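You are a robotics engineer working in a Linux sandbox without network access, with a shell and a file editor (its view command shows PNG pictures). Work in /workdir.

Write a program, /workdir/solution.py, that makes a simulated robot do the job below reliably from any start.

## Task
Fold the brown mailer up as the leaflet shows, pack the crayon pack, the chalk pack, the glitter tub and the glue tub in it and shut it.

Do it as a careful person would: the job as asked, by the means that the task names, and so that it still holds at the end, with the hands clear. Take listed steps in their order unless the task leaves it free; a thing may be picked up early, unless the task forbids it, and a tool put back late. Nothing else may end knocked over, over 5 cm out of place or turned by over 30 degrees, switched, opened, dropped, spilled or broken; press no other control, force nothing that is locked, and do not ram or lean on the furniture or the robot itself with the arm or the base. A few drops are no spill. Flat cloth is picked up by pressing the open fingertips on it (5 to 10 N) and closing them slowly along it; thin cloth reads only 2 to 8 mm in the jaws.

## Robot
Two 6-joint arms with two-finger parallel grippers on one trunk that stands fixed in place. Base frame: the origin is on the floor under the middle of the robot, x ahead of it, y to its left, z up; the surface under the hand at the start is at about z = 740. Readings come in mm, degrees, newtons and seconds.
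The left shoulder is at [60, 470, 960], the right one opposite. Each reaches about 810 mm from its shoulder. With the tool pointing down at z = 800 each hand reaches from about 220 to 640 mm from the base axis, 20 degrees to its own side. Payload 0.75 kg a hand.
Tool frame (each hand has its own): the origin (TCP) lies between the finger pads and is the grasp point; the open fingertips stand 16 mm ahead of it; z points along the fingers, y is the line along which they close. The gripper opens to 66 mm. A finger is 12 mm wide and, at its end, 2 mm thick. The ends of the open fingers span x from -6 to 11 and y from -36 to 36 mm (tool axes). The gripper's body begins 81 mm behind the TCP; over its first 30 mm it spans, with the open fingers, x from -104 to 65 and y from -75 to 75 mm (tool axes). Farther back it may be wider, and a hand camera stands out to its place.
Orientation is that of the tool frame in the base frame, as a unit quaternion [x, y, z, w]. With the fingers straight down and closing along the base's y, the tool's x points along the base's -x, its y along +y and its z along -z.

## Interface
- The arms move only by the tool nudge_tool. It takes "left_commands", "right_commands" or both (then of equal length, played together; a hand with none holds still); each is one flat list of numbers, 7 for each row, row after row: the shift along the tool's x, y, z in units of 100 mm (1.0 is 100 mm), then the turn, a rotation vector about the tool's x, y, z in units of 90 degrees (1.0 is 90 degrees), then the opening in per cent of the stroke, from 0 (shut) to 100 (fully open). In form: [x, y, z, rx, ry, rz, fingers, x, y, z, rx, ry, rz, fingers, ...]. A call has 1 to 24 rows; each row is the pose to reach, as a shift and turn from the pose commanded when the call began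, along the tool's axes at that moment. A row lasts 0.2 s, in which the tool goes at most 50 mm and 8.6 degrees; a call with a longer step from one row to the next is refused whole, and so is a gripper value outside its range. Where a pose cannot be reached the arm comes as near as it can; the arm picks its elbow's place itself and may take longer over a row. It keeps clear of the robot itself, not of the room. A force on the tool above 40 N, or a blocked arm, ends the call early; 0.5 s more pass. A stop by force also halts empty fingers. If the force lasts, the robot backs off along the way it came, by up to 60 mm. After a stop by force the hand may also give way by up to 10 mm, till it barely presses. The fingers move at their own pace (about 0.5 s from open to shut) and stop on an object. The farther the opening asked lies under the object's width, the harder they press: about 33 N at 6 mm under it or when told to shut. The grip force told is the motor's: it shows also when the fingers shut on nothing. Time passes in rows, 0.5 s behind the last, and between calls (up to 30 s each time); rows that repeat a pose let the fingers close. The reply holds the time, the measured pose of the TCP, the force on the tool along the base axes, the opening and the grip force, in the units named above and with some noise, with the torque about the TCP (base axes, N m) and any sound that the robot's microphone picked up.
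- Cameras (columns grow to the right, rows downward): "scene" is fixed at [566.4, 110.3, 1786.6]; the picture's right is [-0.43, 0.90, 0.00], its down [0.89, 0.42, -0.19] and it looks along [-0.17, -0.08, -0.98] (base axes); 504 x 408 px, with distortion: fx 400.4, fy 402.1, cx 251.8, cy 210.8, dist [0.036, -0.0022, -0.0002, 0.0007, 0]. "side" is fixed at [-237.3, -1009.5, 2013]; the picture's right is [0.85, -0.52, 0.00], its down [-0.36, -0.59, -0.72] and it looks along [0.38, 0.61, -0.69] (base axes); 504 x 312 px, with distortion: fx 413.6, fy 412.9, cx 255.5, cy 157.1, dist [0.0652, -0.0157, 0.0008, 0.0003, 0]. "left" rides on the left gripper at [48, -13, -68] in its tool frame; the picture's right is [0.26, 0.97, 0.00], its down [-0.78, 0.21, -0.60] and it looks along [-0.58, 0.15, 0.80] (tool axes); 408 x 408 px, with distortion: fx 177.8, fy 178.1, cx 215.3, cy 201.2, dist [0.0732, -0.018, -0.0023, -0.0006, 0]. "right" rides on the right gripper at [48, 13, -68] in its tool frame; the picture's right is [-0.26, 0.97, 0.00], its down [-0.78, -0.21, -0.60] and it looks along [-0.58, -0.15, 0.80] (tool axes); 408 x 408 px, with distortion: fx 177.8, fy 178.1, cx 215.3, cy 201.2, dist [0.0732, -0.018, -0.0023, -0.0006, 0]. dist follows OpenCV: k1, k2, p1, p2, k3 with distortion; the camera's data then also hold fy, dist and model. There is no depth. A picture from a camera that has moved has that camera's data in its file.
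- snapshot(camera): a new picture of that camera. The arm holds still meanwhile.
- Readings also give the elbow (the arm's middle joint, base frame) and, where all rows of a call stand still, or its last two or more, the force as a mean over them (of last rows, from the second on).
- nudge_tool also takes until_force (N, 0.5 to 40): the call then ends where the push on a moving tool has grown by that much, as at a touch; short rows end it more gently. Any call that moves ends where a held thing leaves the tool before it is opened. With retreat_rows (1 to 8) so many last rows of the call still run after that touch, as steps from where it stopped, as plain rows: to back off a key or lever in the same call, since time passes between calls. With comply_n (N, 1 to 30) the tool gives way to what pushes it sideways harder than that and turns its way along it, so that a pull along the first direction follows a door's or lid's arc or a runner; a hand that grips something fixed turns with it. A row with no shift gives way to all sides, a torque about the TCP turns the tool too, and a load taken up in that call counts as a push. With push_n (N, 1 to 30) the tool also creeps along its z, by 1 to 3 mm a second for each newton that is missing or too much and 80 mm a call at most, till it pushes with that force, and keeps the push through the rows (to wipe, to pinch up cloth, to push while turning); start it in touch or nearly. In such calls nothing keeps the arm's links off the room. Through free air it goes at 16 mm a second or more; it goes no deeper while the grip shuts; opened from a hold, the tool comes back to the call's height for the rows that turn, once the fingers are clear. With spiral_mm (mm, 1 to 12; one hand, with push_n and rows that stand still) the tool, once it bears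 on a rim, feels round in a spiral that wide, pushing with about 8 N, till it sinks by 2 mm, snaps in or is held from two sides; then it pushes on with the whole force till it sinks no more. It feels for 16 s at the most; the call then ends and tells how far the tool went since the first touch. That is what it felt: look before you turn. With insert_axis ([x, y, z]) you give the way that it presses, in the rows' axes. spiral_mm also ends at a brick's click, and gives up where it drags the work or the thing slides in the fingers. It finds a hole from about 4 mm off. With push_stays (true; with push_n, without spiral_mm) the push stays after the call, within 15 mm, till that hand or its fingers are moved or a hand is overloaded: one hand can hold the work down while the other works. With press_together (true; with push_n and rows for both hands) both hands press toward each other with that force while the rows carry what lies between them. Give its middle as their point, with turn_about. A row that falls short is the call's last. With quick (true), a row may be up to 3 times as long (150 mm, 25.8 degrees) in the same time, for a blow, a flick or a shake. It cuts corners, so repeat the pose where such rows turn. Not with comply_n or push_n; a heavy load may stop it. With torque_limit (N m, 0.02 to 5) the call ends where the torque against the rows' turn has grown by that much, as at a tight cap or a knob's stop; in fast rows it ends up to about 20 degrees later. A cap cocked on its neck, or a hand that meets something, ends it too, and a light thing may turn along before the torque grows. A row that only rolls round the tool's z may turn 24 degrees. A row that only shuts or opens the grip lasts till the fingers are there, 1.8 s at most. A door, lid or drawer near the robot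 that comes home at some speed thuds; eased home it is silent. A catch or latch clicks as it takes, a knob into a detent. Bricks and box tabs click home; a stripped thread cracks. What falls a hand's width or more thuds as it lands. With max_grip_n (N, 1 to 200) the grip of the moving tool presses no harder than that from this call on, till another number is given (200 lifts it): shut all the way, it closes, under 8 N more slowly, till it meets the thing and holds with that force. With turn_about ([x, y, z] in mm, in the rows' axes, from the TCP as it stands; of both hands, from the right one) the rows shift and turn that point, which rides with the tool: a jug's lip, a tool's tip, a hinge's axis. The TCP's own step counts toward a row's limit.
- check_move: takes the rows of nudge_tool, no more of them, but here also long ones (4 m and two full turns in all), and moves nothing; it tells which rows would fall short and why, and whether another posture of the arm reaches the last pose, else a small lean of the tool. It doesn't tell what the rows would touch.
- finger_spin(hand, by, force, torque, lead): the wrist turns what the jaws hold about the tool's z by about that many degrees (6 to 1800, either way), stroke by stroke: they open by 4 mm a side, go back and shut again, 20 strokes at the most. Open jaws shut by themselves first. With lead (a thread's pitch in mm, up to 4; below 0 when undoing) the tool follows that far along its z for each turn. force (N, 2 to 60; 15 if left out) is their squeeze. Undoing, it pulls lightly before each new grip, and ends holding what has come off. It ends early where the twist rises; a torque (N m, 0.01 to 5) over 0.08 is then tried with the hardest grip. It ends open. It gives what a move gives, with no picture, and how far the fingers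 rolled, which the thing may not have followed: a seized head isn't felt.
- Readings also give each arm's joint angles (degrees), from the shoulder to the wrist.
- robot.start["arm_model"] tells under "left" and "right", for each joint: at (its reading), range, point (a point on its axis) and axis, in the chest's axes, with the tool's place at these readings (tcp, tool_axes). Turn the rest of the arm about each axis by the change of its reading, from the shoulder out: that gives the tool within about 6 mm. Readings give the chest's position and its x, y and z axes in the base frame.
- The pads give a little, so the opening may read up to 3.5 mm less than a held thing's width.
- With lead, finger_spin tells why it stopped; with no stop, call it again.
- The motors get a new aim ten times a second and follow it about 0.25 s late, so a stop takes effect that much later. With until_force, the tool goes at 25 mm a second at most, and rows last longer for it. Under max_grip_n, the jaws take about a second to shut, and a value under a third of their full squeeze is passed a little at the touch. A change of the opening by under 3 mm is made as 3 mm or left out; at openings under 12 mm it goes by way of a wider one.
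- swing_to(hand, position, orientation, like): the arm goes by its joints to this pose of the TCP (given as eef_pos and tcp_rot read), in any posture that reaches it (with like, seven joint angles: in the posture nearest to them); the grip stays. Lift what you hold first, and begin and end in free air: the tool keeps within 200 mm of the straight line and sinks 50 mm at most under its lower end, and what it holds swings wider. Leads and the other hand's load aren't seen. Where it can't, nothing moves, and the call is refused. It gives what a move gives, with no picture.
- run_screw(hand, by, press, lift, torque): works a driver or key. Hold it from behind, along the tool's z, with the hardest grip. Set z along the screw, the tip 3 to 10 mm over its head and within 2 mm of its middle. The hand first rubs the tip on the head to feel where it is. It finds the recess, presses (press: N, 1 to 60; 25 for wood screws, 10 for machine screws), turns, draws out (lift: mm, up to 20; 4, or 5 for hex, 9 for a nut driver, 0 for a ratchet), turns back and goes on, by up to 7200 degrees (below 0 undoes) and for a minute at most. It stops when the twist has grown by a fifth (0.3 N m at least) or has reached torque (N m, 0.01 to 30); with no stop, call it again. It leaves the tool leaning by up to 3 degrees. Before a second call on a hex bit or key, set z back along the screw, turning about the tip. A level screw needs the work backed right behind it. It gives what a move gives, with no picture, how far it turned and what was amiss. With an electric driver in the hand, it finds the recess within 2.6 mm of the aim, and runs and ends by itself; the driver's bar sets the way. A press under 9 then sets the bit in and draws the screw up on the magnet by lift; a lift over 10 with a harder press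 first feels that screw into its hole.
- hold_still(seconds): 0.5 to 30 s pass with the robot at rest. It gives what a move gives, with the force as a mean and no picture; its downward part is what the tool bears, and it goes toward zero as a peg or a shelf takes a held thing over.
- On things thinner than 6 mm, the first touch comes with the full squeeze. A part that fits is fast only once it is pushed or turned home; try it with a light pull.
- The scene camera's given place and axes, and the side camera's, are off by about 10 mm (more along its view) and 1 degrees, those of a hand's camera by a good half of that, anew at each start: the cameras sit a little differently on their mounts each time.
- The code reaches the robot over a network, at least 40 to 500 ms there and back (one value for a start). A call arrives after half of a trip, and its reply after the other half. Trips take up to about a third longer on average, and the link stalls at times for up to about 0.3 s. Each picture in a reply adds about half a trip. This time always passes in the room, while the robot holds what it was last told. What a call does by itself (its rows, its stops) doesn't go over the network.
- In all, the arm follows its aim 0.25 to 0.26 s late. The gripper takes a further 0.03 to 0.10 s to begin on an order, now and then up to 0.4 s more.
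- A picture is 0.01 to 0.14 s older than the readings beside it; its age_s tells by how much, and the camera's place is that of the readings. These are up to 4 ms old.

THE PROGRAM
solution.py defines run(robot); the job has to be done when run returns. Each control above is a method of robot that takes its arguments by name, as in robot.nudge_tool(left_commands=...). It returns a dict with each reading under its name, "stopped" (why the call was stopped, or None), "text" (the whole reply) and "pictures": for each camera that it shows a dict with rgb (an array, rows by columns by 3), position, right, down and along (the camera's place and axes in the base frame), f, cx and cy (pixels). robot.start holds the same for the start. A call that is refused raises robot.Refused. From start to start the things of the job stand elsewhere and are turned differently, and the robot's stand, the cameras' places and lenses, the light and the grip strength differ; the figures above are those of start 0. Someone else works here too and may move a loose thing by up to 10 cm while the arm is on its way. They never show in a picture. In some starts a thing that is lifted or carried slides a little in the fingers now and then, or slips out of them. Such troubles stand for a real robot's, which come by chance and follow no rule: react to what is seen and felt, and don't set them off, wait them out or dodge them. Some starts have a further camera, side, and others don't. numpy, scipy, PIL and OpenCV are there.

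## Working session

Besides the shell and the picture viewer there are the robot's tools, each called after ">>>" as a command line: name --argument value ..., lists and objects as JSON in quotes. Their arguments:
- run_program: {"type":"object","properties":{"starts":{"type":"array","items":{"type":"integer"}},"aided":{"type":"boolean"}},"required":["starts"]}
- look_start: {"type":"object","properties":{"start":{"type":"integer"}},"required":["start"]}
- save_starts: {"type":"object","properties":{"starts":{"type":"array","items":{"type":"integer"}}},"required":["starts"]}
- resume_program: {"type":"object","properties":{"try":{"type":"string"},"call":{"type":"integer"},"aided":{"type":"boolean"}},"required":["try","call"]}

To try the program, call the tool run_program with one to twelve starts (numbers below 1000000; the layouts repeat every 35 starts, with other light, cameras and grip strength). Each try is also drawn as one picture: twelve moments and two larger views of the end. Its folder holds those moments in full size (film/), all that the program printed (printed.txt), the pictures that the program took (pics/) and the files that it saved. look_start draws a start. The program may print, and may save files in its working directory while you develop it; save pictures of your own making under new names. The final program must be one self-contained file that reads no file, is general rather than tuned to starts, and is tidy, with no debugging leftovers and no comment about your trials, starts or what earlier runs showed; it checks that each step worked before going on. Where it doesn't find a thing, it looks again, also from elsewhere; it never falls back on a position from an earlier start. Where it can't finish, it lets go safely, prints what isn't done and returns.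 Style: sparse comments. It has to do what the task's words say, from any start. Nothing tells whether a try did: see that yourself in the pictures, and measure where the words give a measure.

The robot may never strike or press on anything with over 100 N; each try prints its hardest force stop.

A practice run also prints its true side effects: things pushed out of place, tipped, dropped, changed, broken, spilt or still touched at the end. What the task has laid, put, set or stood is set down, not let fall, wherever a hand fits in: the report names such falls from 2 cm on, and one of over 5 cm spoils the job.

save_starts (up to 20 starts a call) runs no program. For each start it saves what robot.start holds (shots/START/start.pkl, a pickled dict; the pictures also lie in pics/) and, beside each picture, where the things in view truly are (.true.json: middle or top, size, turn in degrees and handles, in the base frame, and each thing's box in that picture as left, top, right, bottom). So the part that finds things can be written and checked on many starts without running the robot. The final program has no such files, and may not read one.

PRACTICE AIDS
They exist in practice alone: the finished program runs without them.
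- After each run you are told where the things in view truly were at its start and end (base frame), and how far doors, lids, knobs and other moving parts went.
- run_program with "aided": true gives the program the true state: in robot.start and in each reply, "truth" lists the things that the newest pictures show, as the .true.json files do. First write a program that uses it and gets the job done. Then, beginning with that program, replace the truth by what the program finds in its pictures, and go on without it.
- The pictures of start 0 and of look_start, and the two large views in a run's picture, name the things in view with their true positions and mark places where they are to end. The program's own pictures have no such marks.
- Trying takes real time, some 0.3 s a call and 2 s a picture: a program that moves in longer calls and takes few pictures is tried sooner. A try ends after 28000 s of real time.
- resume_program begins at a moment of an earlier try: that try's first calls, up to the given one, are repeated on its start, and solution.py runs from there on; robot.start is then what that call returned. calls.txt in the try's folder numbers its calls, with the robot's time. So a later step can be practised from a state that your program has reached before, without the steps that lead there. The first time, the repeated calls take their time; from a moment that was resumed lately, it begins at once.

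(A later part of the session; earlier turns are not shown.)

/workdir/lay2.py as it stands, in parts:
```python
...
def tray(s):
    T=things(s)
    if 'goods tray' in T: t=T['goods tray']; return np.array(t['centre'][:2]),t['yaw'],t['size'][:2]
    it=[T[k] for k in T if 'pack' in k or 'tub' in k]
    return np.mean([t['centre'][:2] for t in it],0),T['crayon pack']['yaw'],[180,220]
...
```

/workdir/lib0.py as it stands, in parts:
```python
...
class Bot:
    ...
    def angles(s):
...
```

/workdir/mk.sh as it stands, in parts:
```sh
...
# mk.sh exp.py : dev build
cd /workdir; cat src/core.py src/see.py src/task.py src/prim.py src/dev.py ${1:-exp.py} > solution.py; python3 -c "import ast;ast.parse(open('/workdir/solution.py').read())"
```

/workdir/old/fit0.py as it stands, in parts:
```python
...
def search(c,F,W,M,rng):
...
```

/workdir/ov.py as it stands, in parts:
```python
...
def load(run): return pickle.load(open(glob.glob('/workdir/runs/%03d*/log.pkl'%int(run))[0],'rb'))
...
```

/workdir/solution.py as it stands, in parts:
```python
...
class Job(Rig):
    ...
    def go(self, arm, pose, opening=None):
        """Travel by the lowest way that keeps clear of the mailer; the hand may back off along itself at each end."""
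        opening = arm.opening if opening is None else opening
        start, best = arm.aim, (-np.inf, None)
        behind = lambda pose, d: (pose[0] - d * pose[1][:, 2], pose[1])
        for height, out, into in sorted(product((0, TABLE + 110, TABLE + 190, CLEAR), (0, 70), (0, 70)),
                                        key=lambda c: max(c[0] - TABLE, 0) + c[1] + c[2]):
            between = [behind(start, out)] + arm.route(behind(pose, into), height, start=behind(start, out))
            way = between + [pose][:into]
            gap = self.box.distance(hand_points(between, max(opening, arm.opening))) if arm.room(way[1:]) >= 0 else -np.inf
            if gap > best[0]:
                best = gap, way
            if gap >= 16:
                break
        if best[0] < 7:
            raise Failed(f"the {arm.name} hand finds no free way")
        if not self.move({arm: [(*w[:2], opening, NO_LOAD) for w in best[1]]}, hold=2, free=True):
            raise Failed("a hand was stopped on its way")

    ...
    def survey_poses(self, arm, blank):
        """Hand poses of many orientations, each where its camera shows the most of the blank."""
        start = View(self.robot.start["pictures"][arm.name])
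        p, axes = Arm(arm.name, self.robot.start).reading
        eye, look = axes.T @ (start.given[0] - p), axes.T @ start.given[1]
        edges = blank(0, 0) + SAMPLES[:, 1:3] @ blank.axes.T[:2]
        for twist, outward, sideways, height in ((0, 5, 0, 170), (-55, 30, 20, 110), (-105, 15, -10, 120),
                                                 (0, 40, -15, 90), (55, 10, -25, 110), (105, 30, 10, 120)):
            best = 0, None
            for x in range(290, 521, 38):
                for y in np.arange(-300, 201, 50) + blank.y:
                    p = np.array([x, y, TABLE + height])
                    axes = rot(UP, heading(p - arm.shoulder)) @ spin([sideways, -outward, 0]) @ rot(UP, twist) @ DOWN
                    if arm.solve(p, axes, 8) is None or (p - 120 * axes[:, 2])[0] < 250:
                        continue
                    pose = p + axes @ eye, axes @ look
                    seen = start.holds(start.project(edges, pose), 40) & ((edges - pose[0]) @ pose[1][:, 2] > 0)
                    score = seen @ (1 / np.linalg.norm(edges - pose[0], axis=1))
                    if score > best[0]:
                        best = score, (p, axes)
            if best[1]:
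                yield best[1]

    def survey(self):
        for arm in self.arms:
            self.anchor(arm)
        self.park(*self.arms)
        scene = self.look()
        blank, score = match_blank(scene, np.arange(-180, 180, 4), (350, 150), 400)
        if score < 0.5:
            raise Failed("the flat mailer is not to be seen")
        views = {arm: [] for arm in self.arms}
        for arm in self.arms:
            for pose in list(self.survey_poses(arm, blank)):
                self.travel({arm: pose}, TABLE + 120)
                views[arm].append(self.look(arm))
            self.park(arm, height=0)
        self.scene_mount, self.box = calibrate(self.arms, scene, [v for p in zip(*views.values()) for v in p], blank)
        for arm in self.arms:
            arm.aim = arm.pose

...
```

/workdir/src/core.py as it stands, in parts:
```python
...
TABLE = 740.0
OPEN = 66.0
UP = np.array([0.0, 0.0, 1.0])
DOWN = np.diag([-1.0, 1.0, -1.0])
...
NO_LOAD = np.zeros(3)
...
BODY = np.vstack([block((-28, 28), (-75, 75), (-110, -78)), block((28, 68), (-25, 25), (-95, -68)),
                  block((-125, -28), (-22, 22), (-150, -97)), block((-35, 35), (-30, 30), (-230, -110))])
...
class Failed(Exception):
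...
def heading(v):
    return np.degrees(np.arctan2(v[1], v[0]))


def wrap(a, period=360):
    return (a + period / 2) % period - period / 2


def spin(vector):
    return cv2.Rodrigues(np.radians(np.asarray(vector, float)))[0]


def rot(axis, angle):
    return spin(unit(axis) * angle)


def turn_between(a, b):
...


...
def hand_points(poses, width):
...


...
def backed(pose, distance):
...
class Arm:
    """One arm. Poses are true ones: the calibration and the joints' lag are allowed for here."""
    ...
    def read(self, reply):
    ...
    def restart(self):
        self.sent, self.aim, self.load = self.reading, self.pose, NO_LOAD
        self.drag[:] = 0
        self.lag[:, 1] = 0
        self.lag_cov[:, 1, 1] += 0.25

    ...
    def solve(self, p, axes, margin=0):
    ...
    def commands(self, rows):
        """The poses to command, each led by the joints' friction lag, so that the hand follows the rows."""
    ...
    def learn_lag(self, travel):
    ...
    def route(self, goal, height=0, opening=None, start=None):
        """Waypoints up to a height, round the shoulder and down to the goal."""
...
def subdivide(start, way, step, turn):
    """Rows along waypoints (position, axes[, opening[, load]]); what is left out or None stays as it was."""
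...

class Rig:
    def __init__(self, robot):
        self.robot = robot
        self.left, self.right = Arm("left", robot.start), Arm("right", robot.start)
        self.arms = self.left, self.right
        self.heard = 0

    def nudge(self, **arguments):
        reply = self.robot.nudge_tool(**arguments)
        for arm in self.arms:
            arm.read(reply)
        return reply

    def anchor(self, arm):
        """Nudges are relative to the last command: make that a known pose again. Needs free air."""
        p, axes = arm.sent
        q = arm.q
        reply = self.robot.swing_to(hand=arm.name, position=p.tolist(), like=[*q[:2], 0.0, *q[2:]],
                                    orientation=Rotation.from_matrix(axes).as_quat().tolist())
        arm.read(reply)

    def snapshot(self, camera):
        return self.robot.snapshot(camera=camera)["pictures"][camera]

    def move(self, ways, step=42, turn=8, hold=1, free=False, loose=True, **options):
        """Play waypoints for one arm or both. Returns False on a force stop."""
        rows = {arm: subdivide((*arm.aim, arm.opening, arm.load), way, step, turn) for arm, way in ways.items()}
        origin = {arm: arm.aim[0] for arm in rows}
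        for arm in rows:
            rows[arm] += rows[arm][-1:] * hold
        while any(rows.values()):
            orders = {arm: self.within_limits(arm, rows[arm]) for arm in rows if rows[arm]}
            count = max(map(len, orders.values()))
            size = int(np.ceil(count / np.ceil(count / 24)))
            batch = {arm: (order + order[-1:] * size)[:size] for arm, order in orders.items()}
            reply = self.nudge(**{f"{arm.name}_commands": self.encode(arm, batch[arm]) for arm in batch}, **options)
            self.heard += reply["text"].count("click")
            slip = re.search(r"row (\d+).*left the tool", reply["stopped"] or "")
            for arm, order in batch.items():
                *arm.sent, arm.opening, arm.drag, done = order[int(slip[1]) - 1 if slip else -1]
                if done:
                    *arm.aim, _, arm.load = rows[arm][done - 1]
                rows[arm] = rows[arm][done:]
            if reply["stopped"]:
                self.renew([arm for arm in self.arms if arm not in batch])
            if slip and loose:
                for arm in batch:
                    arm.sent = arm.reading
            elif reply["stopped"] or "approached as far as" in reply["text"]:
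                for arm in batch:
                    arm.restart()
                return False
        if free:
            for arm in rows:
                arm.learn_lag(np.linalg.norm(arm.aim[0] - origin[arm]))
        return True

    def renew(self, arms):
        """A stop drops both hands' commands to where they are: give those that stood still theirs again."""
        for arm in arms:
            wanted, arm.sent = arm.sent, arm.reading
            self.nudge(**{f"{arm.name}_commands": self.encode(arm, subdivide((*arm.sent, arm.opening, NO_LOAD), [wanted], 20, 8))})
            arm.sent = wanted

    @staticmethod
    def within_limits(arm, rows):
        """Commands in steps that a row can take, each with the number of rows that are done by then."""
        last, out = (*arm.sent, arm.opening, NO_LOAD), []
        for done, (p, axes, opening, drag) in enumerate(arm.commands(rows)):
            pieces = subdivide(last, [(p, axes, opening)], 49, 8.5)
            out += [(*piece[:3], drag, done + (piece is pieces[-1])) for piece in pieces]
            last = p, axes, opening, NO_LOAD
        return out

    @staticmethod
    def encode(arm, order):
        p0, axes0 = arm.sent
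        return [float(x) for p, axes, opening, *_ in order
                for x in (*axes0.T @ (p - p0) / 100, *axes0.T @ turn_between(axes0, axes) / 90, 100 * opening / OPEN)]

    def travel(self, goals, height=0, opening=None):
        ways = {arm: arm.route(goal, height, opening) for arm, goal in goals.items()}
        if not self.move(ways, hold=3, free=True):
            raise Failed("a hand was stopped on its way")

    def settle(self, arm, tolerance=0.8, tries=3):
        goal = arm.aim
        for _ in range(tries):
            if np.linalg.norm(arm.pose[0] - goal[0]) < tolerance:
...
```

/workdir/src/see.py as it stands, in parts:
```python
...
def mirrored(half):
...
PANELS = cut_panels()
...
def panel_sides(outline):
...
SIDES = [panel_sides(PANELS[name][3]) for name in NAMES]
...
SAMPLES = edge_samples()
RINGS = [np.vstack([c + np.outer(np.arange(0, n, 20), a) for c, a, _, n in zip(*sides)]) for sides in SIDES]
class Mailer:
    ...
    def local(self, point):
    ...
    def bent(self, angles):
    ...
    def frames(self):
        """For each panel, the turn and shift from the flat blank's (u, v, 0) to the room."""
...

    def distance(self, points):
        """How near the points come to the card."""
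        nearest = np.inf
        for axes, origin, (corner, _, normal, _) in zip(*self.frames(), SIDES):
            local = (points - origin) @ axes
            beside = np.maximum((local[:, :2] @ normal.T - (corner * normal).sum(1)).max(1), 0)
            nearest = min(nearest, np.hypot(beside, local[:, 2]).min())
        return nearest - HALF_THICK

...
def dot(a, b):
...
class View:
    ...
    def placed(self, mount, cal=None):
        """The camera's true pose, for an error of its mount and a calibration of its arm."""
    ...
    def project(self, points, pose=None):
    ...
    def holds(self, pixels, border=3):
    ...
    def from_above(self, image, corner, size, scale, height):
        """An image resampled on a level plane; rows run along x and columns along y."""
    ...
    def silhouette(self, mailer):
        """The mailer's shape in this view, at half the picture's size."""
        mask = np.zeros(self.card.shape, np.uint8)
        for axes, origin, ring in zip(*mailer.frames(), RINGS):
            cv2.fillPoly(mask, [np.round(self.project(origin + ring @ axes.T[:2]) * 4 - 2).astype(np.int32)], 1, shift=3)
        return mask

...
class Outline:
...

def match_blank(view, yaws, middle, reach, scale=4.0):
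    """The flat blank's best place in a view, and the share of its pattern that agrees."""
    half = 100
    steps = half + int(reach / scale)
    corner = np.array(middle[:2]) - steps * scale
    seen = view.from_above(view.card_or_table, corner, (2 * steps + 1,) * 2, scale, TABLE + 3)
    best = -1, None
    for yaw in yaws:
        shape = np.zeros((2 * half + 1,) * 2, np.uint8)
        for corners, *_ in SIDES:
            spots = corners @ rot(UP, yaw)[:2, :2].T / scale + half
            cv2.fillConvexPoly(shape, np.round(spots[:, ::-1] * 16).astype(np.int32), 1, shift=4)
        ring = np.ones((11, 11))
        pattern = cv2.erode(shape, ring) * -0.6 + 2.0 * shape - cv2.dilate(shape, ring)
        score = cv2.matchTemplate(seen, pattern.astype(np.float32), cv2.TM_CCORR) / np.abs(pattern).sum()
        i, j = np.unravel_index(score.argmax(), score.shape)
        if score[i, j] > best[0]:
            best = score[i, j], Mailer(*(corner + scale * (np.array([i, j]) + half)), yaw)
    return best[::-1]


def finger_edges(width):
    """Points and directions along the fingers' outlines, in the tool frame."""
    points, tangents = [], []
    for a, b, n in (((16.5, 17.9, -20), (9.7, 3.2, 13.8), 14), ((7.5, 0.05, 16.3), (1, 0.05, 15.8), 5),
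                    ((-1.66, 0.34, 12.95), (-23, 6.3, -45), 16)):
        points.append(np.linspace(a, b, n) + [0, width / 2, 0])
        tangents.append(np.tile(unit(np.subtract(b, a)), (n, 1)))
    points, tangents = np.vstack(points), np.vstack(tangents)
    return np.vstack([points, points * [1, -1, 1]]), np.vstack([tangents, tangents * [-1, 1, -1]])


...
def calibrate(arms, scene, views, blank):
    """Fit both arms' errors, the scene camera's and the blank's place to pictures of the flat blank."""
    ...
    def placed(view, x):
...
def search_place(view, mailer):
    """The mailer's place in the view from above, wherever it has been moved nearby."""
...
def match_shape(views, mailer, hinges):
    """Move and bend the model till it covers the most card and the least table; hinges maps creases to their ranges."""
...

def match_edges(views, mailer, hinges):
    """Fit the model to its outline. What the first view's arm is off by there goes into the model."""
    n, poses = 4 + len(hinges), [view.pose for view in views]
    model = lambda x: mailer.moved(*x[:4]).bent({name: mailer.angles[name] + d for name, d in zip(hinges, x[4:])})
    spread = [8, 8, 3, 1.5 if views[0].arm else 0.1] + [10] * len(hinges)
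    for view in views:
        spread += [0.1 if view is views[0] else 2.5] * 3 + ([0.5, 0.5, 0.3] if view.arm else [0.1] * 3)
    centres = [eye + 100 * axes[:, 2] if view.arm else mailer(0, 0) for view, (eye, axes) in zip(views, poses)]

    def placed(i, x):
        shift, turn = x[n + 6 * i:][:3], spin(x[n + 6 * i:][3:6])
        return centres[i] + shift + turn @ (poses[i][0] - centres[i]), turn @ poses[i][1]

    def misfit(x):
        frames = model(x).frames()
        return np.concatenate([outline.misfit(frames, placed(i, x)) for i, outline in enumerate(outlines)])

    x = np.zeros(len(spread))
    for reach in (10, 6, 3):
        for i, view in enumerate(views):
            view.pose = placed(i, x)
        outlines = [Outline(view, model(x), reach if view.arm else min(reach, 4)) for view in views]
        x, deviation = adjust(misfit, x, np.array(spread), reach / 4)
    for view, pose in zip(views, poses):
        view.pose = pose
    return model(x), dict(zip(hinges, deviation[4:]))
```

```bash
cd /workdir; python3 - <<'E'
import pickle,numpy as np,cv2,json,glob
exec(open('geo.py').read())
tiles=[]
for n in range(0,35,3):
    S=pickle.load(open('shots/%d/start.pkl'%n,'rb')); v=View(S['pictures']['scene'])
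    T={t['name']:t for t in json.load(open(glob.glob('shots/%d/pics/*scene.true.json'%n)[0]))} if False else None
    im=v.from_above(v.rgb,(150,-520),(260,330),2.0,750)
    tiles.append(im[::-1,::-1])
cv2.imwrite('tmp/a.png',cv2.cvtColor(np.vstack([np.hstack(tiles[i:i+4]) for i in (0,4,8)]),cv2.COLOR_RGB2BGR))
E
ls shots/3 shots/3/pics; python3 -c "
import json,glob
d=json.load(open(glob.glob('/workdir/shots/3/pics/*scene*.true.json')[0]))
for t in (d if isinstance(d,list) else d['things']):
    if 'now' not in t: print(t)
"
```

```text
shots/3:
pics
start.pkl

shots/3/pics:
000_left.json
000_left.png
000_left.true.json
000_right.json
000_right.png
000_right.true.json
000_scene.json
000_scene.png
000_scene.true.json
000_side.json
000_side.png
000_side.true.json
{'name': 'brown mailer', 'centre': [391.0, 211.0, 741.0], 'size': [206.0, 123.0, 3.0], 'yaw': -72.0, 'tilt': 0, 'foot_top_z': [740.0, 743.0], 'box': [198, 194, 283, 290]}
{'name': 'crayon pack', 'centre': [451.0, -253.0, 753.0], 'size': [44.0, 82.0, 18.0], 'yaw': 128.0, 'tilt': 0, 'foot_top_z': [744.0, 762.0], 'box': [352, 106, 386, 131]}
{'name': 'brown mailer inside', 'top': [395.0, 212.0, 743.0], 'size': [162.0, 96.0], 'yaw': -72.0}
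{'name': 'chalk pack', 'centre': [405.0, -187.0, 753.0], 'size': [44.0, 82.0, 18.0], 'yaw': 123.0, 'tilt': 0, 'foot_top_z': [744.0, 762.0], 'box': [343, 132, 380, 159]}
{'name': 'glitter tub', 'centre': [532.0, -195.0, 756.0], 'size': [38.0, 38.0, 25.0], 'yaw': 125.0, 'tilt': 0, 'foot_top_z': [744.0, 769.0], 'box': [325, 99, 341, 116]}
{'name': 'glue tub', 'centre': [486.0, -130.0, 756.0], 'size': [38.0, 38.0, 25.0], 'yaw': 125.0, 'tilt': 0, 'foot_top_z': [744.0, 769.0], 'box': [317, 125, 333, 143]}
{'name': 'goods tray', 'centre': [462.0, -196.0, 746.0], 'size': [180.0, 220.0, 13.0], 'yaw': 125.0, 'tilt': 0, 'foot_top_z': [740.0, 753.0], 'box': [301, 88, 397, 171]}
```

View /workdir/tmp/a.png

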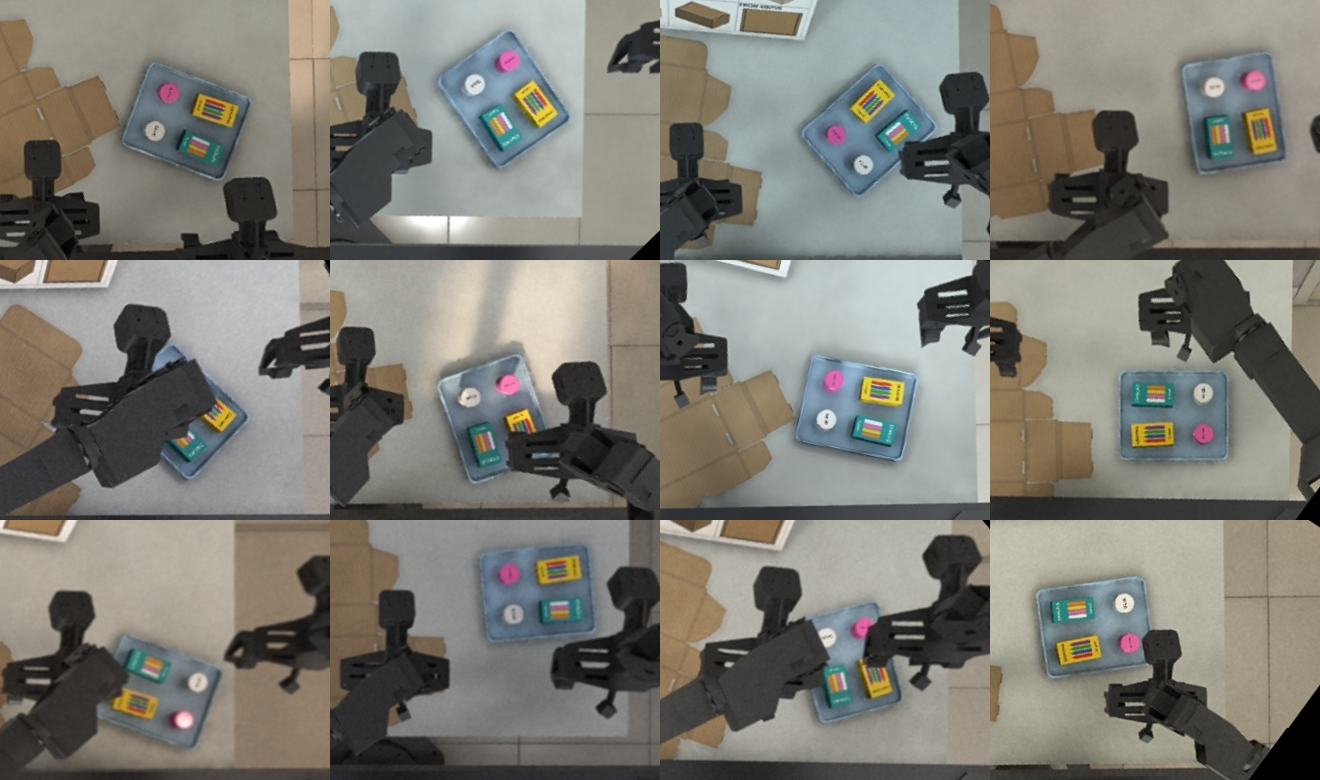

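```bash
cd /workdir; python3 - <<'E'
import re
s=open('src/core.py').read()
i=s.index('class Rig:')
s=s[:i]+'''class Rig:
    def __init__(self, robot):
        self.robot = robot
        self.left, self.right = Arm("left", robot.start), Arm("right", robot.start)
        self.arms = self.left, self.right
        self.clicks = 0

    def nudge(self, arm, order, **options):
        p0, axes0 = arm.sent
        rows = [float(x) for p, axes, opening, *_ in order
                for x in (*axes0.T @ (p - p0) / 100, *axes0.T @ turn_between(axes0, axes) / 90, 100 * opening / OPEN)]
        reply = self.robot.nudge_tool(**{f"{arm.name}_commands": rows}, **options)
        for each in self.arms:
            each.read(reply)
        self.clicks += reply["text"].count("click")
        return reply

    def anchor(self, arm):
        """Nudges count from the last command, which a stop changes: make it a known pose again. Needs free air."""
        (p, axes), q = arm.sent, arm.q
        if arm.adrift:
            arm.read(self.robot.swing_to(hand=arm.name, position=p.tolist(), like=[*q[:2], 0.0, *q[2:]],
                                         orientation=Rotation.from_matrix(axes).as_quat().tolist()))
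            arm.adrift = False

    def move(self, arm, way, step=42, turn=8, hold=1, free=False, **options):
        """Play waypoints; free says that the hand touches nothing at the end."""
        rows, origin = subdivide((*arm.aim, arm.opening, arm.load), way, step, turn), arm.aim[0]
        rows += rows[-1:] * hold
        while rows:
            order = self.within_limits(arm, rows)
            order = order[:int(np.ceil(len(order) / np.ceil(len(order) / 24)))]
            reply = self.nudge(arm, order, **options)
            slip = re.search(r"row (\\d+).*left the tool", reply["stopped"] or "")
            *arm.sent, arm.opening, arm.drag, done = order[int(slip[1]) - 1 if slip else -1]
            if done:
                *arm.aim, _, arm.load = rows[done - 1]
            rows = rows[done:]
            if reply["stopped"]:
                arm.sent, arm.adrift = arm.reading, True
                self.renew(self.right if arm is self.left else self.left)
            if not slip and (reply["stopped"] or "approached as far as" in reply["text"]):
                arm.restart()
                raise Failed(f"the {arm.name} hand was stopped")
        if free:
            arm.learn_lag(np.linalg.norm(arm.aim[0] - origin))

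    def renew(self, arm):
        """A stop drops the other hand's command too: give it back, so that it keeps pressing."""
        wanted, arm.sent, arm.adrift = arm.sent, arm.reading, True
        if arm.load.any():
            self.nudge(arm, subdivide((*arm.sent, arm.opening, NO_LOAD), [wanted], 20, 8))
            arm.sent = wanted

    @staticmethod
    def within_limits(arm, rows):
        """Commands in steps that a row can take, each with the number of rows that are done by then."""
        last, out = (*arm.sent, arm.opening, NO_LOAD), []
        for done, (p, axes, opening, drag) in enumerate(arm.commands(rows)):
            pieces = subdivide(last, [(p, axes, opening)], 49, 8.5)
            out += [(*piece[:3], drag, done + (piece is pieces[-1])) for piece in pieces]
            last = p, axes, opening, NO_LOAD
        return out

    def travel(self, arm, goal, height=0, opening=None):
        self.move(arm, arm.route(goal, height, opening), hold=2, free=True)

    def arrive(self, arm, way, tolerance=0.8, step=14):
        """Move through free air and correct what the hand ends off by."""
        self.move(arm, way, step, hold=2, free=True)
        for _ in range(3):
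            if np.linalg.norm(arm.pose[0] - way[-1][0]) > tolerance:
                arm.aim = arm.pose
                self.move(arm, way[-1:], hold=2, free=True)

    def grip(self, arm, opening, rows=3, force=200):
        self.move(arm, [(*arm.aim, opening)], hold=rows, max_grip_n=force)

    def let_go(self, arm, back, opening):
        self.move(arm, [(*arm.aim, opening, NO_LOAD)] * 3 + [backed(arm.aim, back)], step=25, hold=0, max_grip_n=200)
'''
s=s.replace('''        self.sent, self.aim, self.load = self.reading, self.pose, NO_LOAD
''','''        self.sent, self.aim, self.load, self.adrift = self.reading, self.pose, NO_LOAD, True
''')
open('src/core.py','w').write(s)

s=open('src/see.py').read()
s=s.replace('''    def distance(self, points):
        """How near the points''','''    def rings(self):
        return [origin + ring @ axes.T[:2] for axes, origin, ring in zip(*self.frames(), RINGS)]

    def apart(self, other):
        """How far the floor's corners lie from the other one's."""
        return max(np.linalg.norm((self(u, v) - other(u, v))[:2]) for u, v in PANELS["floor"][3])

    def distance(self, points):
        """How near the points''')
s=s.replace('''        for axes, origin, ring in zip(*mailer.frames(), RINGS):
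            cv2.fillPoly(mask, [np.round(self.project(origin + ring @ axes.T[:2]) * 4 - 2).astype(np.int32)], 1, shift=3)
''','''        for ring in mailer.rings():
            cv2.fillPoly(mask, [np.round(self.project(ring) * 4 - 2).astype(np.int32)], 1, shift=3)
''')
a=s.index('def match_blank'); b=s.index('def finger_edges')
s=s[:a]+'''def match_flat(view, image, outlines, height, yaws, middle, reach, scale=4.0, band=5):
    """The best (x, y, yaw) of a level shape in an image that is 1 on it and -1 beside it, and how well it agrees."""
    half = int(max(np.linalg.norm(outline, axis=1).max() for outline in outlines) / scale) + band + 2
    steps = half + int(reach / scale)
    corner = np.array(middle[:2]) - steps * scale
    seen, ring = view.from_above(image, corner, (2 * steps + 1,) * 2, scale, height), np.ones((2 * band + 1,) * 2)
    best = -np.inf, None
    for yaw in yaws:
        shape = np.zeros((2 * half + 1,) * 2, np.uint8)
        for outline in outlines:
            spots = outline @ rot(UP, yaw)[:2, :2].T / scale + half
            cv2.fillConvexPoly(shape, np.round(spots[:, ::-1] * 16).astype(np.int32), 1, shift=4)
        pattern = cv2.erode(shape, ring) * -0.6 + 2.0 * shape - cv2.dilate(shape, ring)
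        score = cv2.matchTemplate(seen, pattern.astype(np.float32), cv2.TM_CCORR) / np.abs(pattern).sum()
        i, j = np.unravel_index(score.argmax(), score.shape)
        if score[i, j] > best[0]:
            best = score[i, j], (*(corner + scale * (np.array([i, j]) + half)), yaw)
    return best[::-1]


def match_blank(view, yaws, middle, reach):
    place, score = match_flat(view, view.card_or_table, [sides[0] for sides in SIDES], TABLE + 3, yaws, middle, reach)
    return Mailer(*place), score


'''+s[b:]
s=s.replace('''def match_edges(views, mailer, hinges):
    """Fit the model to its outline. What the first view's arm is off by there goes into the model."""
''','''def match_edges(views, mailer, worked):
    """Fit the model to its outline. What the first view's arm is off by there goes into the model."""
    hinges = [name for name, angle in mailer.angles.items() if name in worked or angle not in (0, 90)]
''')
s=s.replace("+ [10] * len(hinges)","+ [10 if name in worked else 4 for name in hinges]")
s=s.replace('''    return model(x), dict(zip(hinges, deviation[4:]))''','''    x[4:n] *= deviation[4:n] < [4 if name in worked else 1.2 for name in hinges]
    return model(x)''')
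open('src/see.py','w').write(s)
E
cat > src/task.py <<'E'


# ---------------------------------------------------------------- looking and travelling

CLEAR = 1010.0


class Job(Rig):
    def __init__(self, robot):
        super().__init__(robot)
        self.box = self.tray = self.held = None
        self.scene_mount, self.white = np.zeros(6), {}
        self.packed = {}

    def view(self, arm=None):
        camera = arm.name if arm else "scene"
        view = View(self.robot.snapshot(camera=camera)["pictures"][camera], arm, self.white.get(camera))
        view.pose = view.placed(arm.mount, arm.cal) if arm else view.placed(self.scene_mount)
        return view

    def see(self, arm=None, worked={}):
        """Find the mailer anew; worked maps the creases whose angles are in doubt to their ranges."""
        views = [self.view(each) for each in ([arm, None] if arm else [None])]
        start = self.box.moved(dz=TABLE - self.box.z)
        fit = lambda m: match_edges(views, match_shape(views, m, worked), worked)
        agreement = lambda m: np.mean([view.agreement(m) for view in views])
        box = fit(start)
        if agreement(box) < 0.92:
            box = max(box, fit(search_place(views[-1], start)), key=agreement)
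        if agreement(box) < 0.75:
            raise Failed("the mailer does not look as it should")
        self.box = box

    def expect(self, angles):
        self.box = self.box.bent(angles)

    def park(self, arm, height=0):
        self.travel(arm, (np.array([250, -600.0 * arm.sign, CLEAR]), DOWN), height, OPEN)

    def aside(self, arm):
        self.go(arm, (np.array([370, self.box.y - 300 * arm.sign, TABLE + 200]), rot(UP, 25 * arm.sign) @ DOWN))

    def go(self, arm, pose):
        """Travel by the lowest way that keeps clear of the mailer; the hand may back off along itself at each end."""
        opening, pose = (*pose, arm.opening)[2], pose[:2]
        start, best = arm.aim, (-np.inf, None)
        for height, out, into in sorted(product((0, TABLE + 110, TABLE + 190, CLEAR), (0, 70), (0, 70)),
                                        key=lambda c: max(c[0] - TABLE, 0) + c[1] + c[2]):
            between = [backed(start, out)] + arm.route(backed(pose, into), height, start=backed(start, out))
            way = between + [pose][:into]
            if arm.room(way[1:]) >= 0:
                gap = self.box.distance(hand_points(between, max(opening, arm.opening)))
                best = max(best, (gap, way), key=lambda option: option[0])
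            if best[0] >= 16:
                break
        if best[0] < 5:
            raise Failed(f"the {arm.name} hand finds no free way")
        self.move(arm, [(*w[:2], opening, NO_LOAD) for w in best[1]], hold=2, free=True)
        self.anchor(arm)

    def merit(self, arm, parts, shape={}):
        """How well a way keeps off the joints' limits, and the hand's body off the mailer."""
        poses = sum(parts, [])
        poses = subdivide((*poses[0][:2], 0, NO_LOAD), poses, 30, 7)
        room = arm.room(poses)
        body = np.vstack([p + BODY @ axes.T for p, axes, *_ in poses])
        return room - 100 if room < 0 else min(15, room, self.box.bent(shape).distance(body) - 6)

    def begin(self, arm, way, *choices, shape={}):
        """Take the choices with the most room (the last one small), go to the way's start, look, and lay it out anew."""
        before = self.box
        options = list(product(*choices))
        if len(options) > 1:
            options = [max(options, key=lambda o: self.merit(arm, way(before, *o), shape) - abs(o[-1]) / 10)]
        self.go(arm, way(before, *options[0])[0][0])
        self.see(arm)
        if self.box.apart(before) > 14:
            raise Failed("the mailer has moved")
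        return way(self.box, *options[0])

    def kept_clear(self, m):
        """The mailer, moved off the robot's stand and the tray if it would touch them."""
        points = np.vstack(m.rings())
        dx, low = max(0, 126 - points[:, 0].min()), points[points[:, 2] < TABLE + 25]
        return m.moved(dx, next((dy for dy in range(0, 200, 3) if self.tray.distance(low + [dx, dy, 0]) > 7), 0))

    def places_to(self, x, y, yaw, start=None):
        b = start or self.box
        n = int(max(abs(yaw - b.yaw) / 8, np.hypot(x - b.x, y - b.y) / 30)) + 2
        return [self.kept_clear(b.moved((x - b.x) * t, (y - b.y) * t, (yaw - b.yaw) * t)) for t in np.arange(1, n + 1) / n]

    def survey_poses(self, arm, blank):
        """Hand poses of many orientations, each where its camera shows the most of the blank."""
        start = View(self.robot.start["pictures"][arm.name])
        p, axes = Arm(arm.name, self.robot.start).reading
        eye, look = axes.T @ (start.given[0] - p), axes.T @ start.given[1]
        edges = blank(0, 0) + SAMPLES[:, 1:3] @ blank.axes.T[:2]
        poses = []
        for twist, outward, sideways, height in ((0, 5, 0, 170), (-55, 30, 20, 110), (-105, 15, -10, 120),
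                                                 (0, 40, -15, 90), (55, 10, -25, 110), (105, 30, 10, 120)):
            best = 0, None
            for x, y in product(range(290, 521, 38), np.arange(-300, 201, 50) + blank.y):
                p = np.array([x, y, TABLE + height])
                axes = rot(UP, heading(p - arm.shoulder)) @ spin([sideways, -outward, 0]) @ rot(UP, twist) @ DOWN
                if arm.solve(p, axes, 8) is None or (p - 120 * axes[:, 2])[0] < 250:
                    continue
                pose = p + axes @ eye, axes @ look
                seen = start.holds(start.project(edges, pose), 40) & ((edges - pose[0]) @ pose[1][:, 2] > 0)
                best = max(best, (seen @ (1 / np.linalg.norm(edges - pose[0], axis=1)), (p, axes)), key=lambda b: b[0])
            poses += [best[1]] * bool(best[0])
        return poses

    def survey(self):
        """Find the flat mailer and the tray, and measure the arms' and cameras' errors on the mailer."""
        self.box = None
        for arm in self.arms:
            self.anchor(arm)
            self.park(arm, CLEAR)
        scene = self.view()
        blank, score = match_blank(scene, np.arange(-270, 90, 4), (350, 150), 400)
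        if score < 0.5:
            raise Failed("the flat mailer is not to be seen")
        views = {arm: [] for arm in self.arms}
        for arm in self.arms:
            for pose in self.survey_poses(arm, blank):
                self.travel(arm, pose, TABLE + 120)
                views[arm].append(self.view(arm))
            self.park(arm)
        self.scene_mount, blank = calibrate(self.arms, scene, [v for pair in zip(*views.values()) for v in pair], blank)
        self.white = {arm.name: tuple(np.median([view.white for view in views[arm]], 0)) for arm in self.arms}
        self.white["scene"] = scene.white
        for arm in self.arms:
            arm.aim = arm.pose
        self.box, self.tray = blank, find_tray(self.view())
        self.see()
        if self.box.apart(blank) > 5:
            raise Failed("the mailer has moved")
E
cat > src/goods.py <<'E'


# ---------------------------------------------------------------- the tray and the goods

def oblong(width, length):
    return np.array(mirrored([(width / 2, -length / 2), (width / 2, length / 2)]))


class Thing:
    """An upright prism; yaw is the heading of its outline's first axis and z the height of its foot."""

    def __init__(self, outline, height, x, y, yaw, z=TABLE):
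        self.outline, self.height, self.x, self.y, self.yaw, self.z = outline, height, x, y, yaw, z
        self.axes, self.foot = rot(UP, yaw), np.array([x, y, z])

    def moved(self, dx=0, dy=0, turn=0):
        return Thing(self.outline, self.height, self.x + dx, self.y + dy, self.yaw + turn, self.z)

    def corners(self, w=0):
        return self.foot + self.outline @ self.axes.T[:2] + w * UP

    def distance(self, points):
        local, (corner, _, normal, _) = (np.atleast_2d(points) - self.foot) @ self.axes, panel_sides(self.outline)
        beside = (local[:, :2] @ normal.T - dot(corner, normal)).max(1)
        return np.maximum(beside, local[:, 2] - self.height).min()


def find_tray(view):
    cool = np.clip((view.white[0] - view.warmth - 0.11) / 0.06, -1, 1) * (view.light > 0.3 * view.white[1])
    match = lambda *where: match_flat(view, cool.astype(np.float32), [oblong(180, 220)], TABLE + 12, *where)
    (x, y, yaw), _ = match(range(0, 180, 6), (420, -150), 400)
    place, score = match(np.arange(-4, 5) + yaw, (x, y), 12, 2.0)
    if score < 0.25:
        raise Failed("the tray is not to be seen")
    return Thing(oblong(180, 220), 13, *place)
E
python3 - <<'E'
import pickle,json,glob
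exec(open('src/core.py').read()+open('src/see.py').read()+open('src/goods.py').read())
np.set_printoptions(precision=2,suppress=True)
out=[]
for n in range(35):
    S=pickle.load(open('shots/%d/start.pkl'%n,'rb')); v=View(S['pictures']['scene'])
    d=json.load(open(glob.glob('shots/%d/pics/*scene*.true.json'%n)[0])); d=d if isinstance(d,list) else d['things']
    T={t['name']:t for t in d}
    try: t=find_tray(v)
    except Failed as e: print(n,e); continue
    tt=T.get('goods tray')
    if tt: out.append('%d:%.0f,%.0f,%.0f'%(n,t.x-tt['centre'][0],t.y-tt['centre'][1],wrap(t.yaw-tt['yaw'],180)))
print(' '.join(out)); print([k for k in T if 'mailer' not in k])
E
cat lay.py | head -30
```

```text
12 the tray is not to be seen
34 the tray is not to be seen
1:0,-18,-1 2:-18,5,-1 3:8,-10,-1 4:37,-6,1 6:-26,-7,1 7:-10,-11,1 8:1,22,0 9:9,-17,0 10:10,-11,0 11:9,20,0 13:44,-14,0 14:-27,7,0 15:2,-10,1 16:-9,-6,1 17:5,11,-1 18:-8,12,0 19:-1,1,-1 20:-7,20,0 21:8,-5,-1 22:3,-7,-1 23:7,5,1 24:-4,22,1 25:-10,9,0 26:14,-31,-1 28:16,-7,0 30:-3,10,0 32:-4,-16,0 33:-3,-22,1
['crayon pack', 'chalk pack', 'glitter tub', 'glue tub', 'goods tray']
import json,glob,numpy as np
for s in range(35):
    T={}
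    for f in glob.glob(f'shots/{s}/pics/*.true.json'):
        for t in json.load(open(f))['things']: T[t['name']]=t
    m=T['brown mailer']; it=[T[k]['centre'] for k in T if 'pack' in k or 'tub' in k]
    c=np.mean(it,0)
    print(s,m['centre'][:2],m['yaw'],'items',c[:2].round(),len(it),'d %.0f'%np.hypot(*(c-m['centre'])[:2]),'dR %.0f dL %.0f'%(np.hypot(m['centre'][0]-60,m['centre'][1]+470),np.hypot(m['centre'][0]-60,m['centre'][1]-470)),[k for k in T if 'mailer' not in k and 'pack' not in k and 'tub' not in k], len(glob.glob(f'shots/{s}/pics/*side.png')))
```

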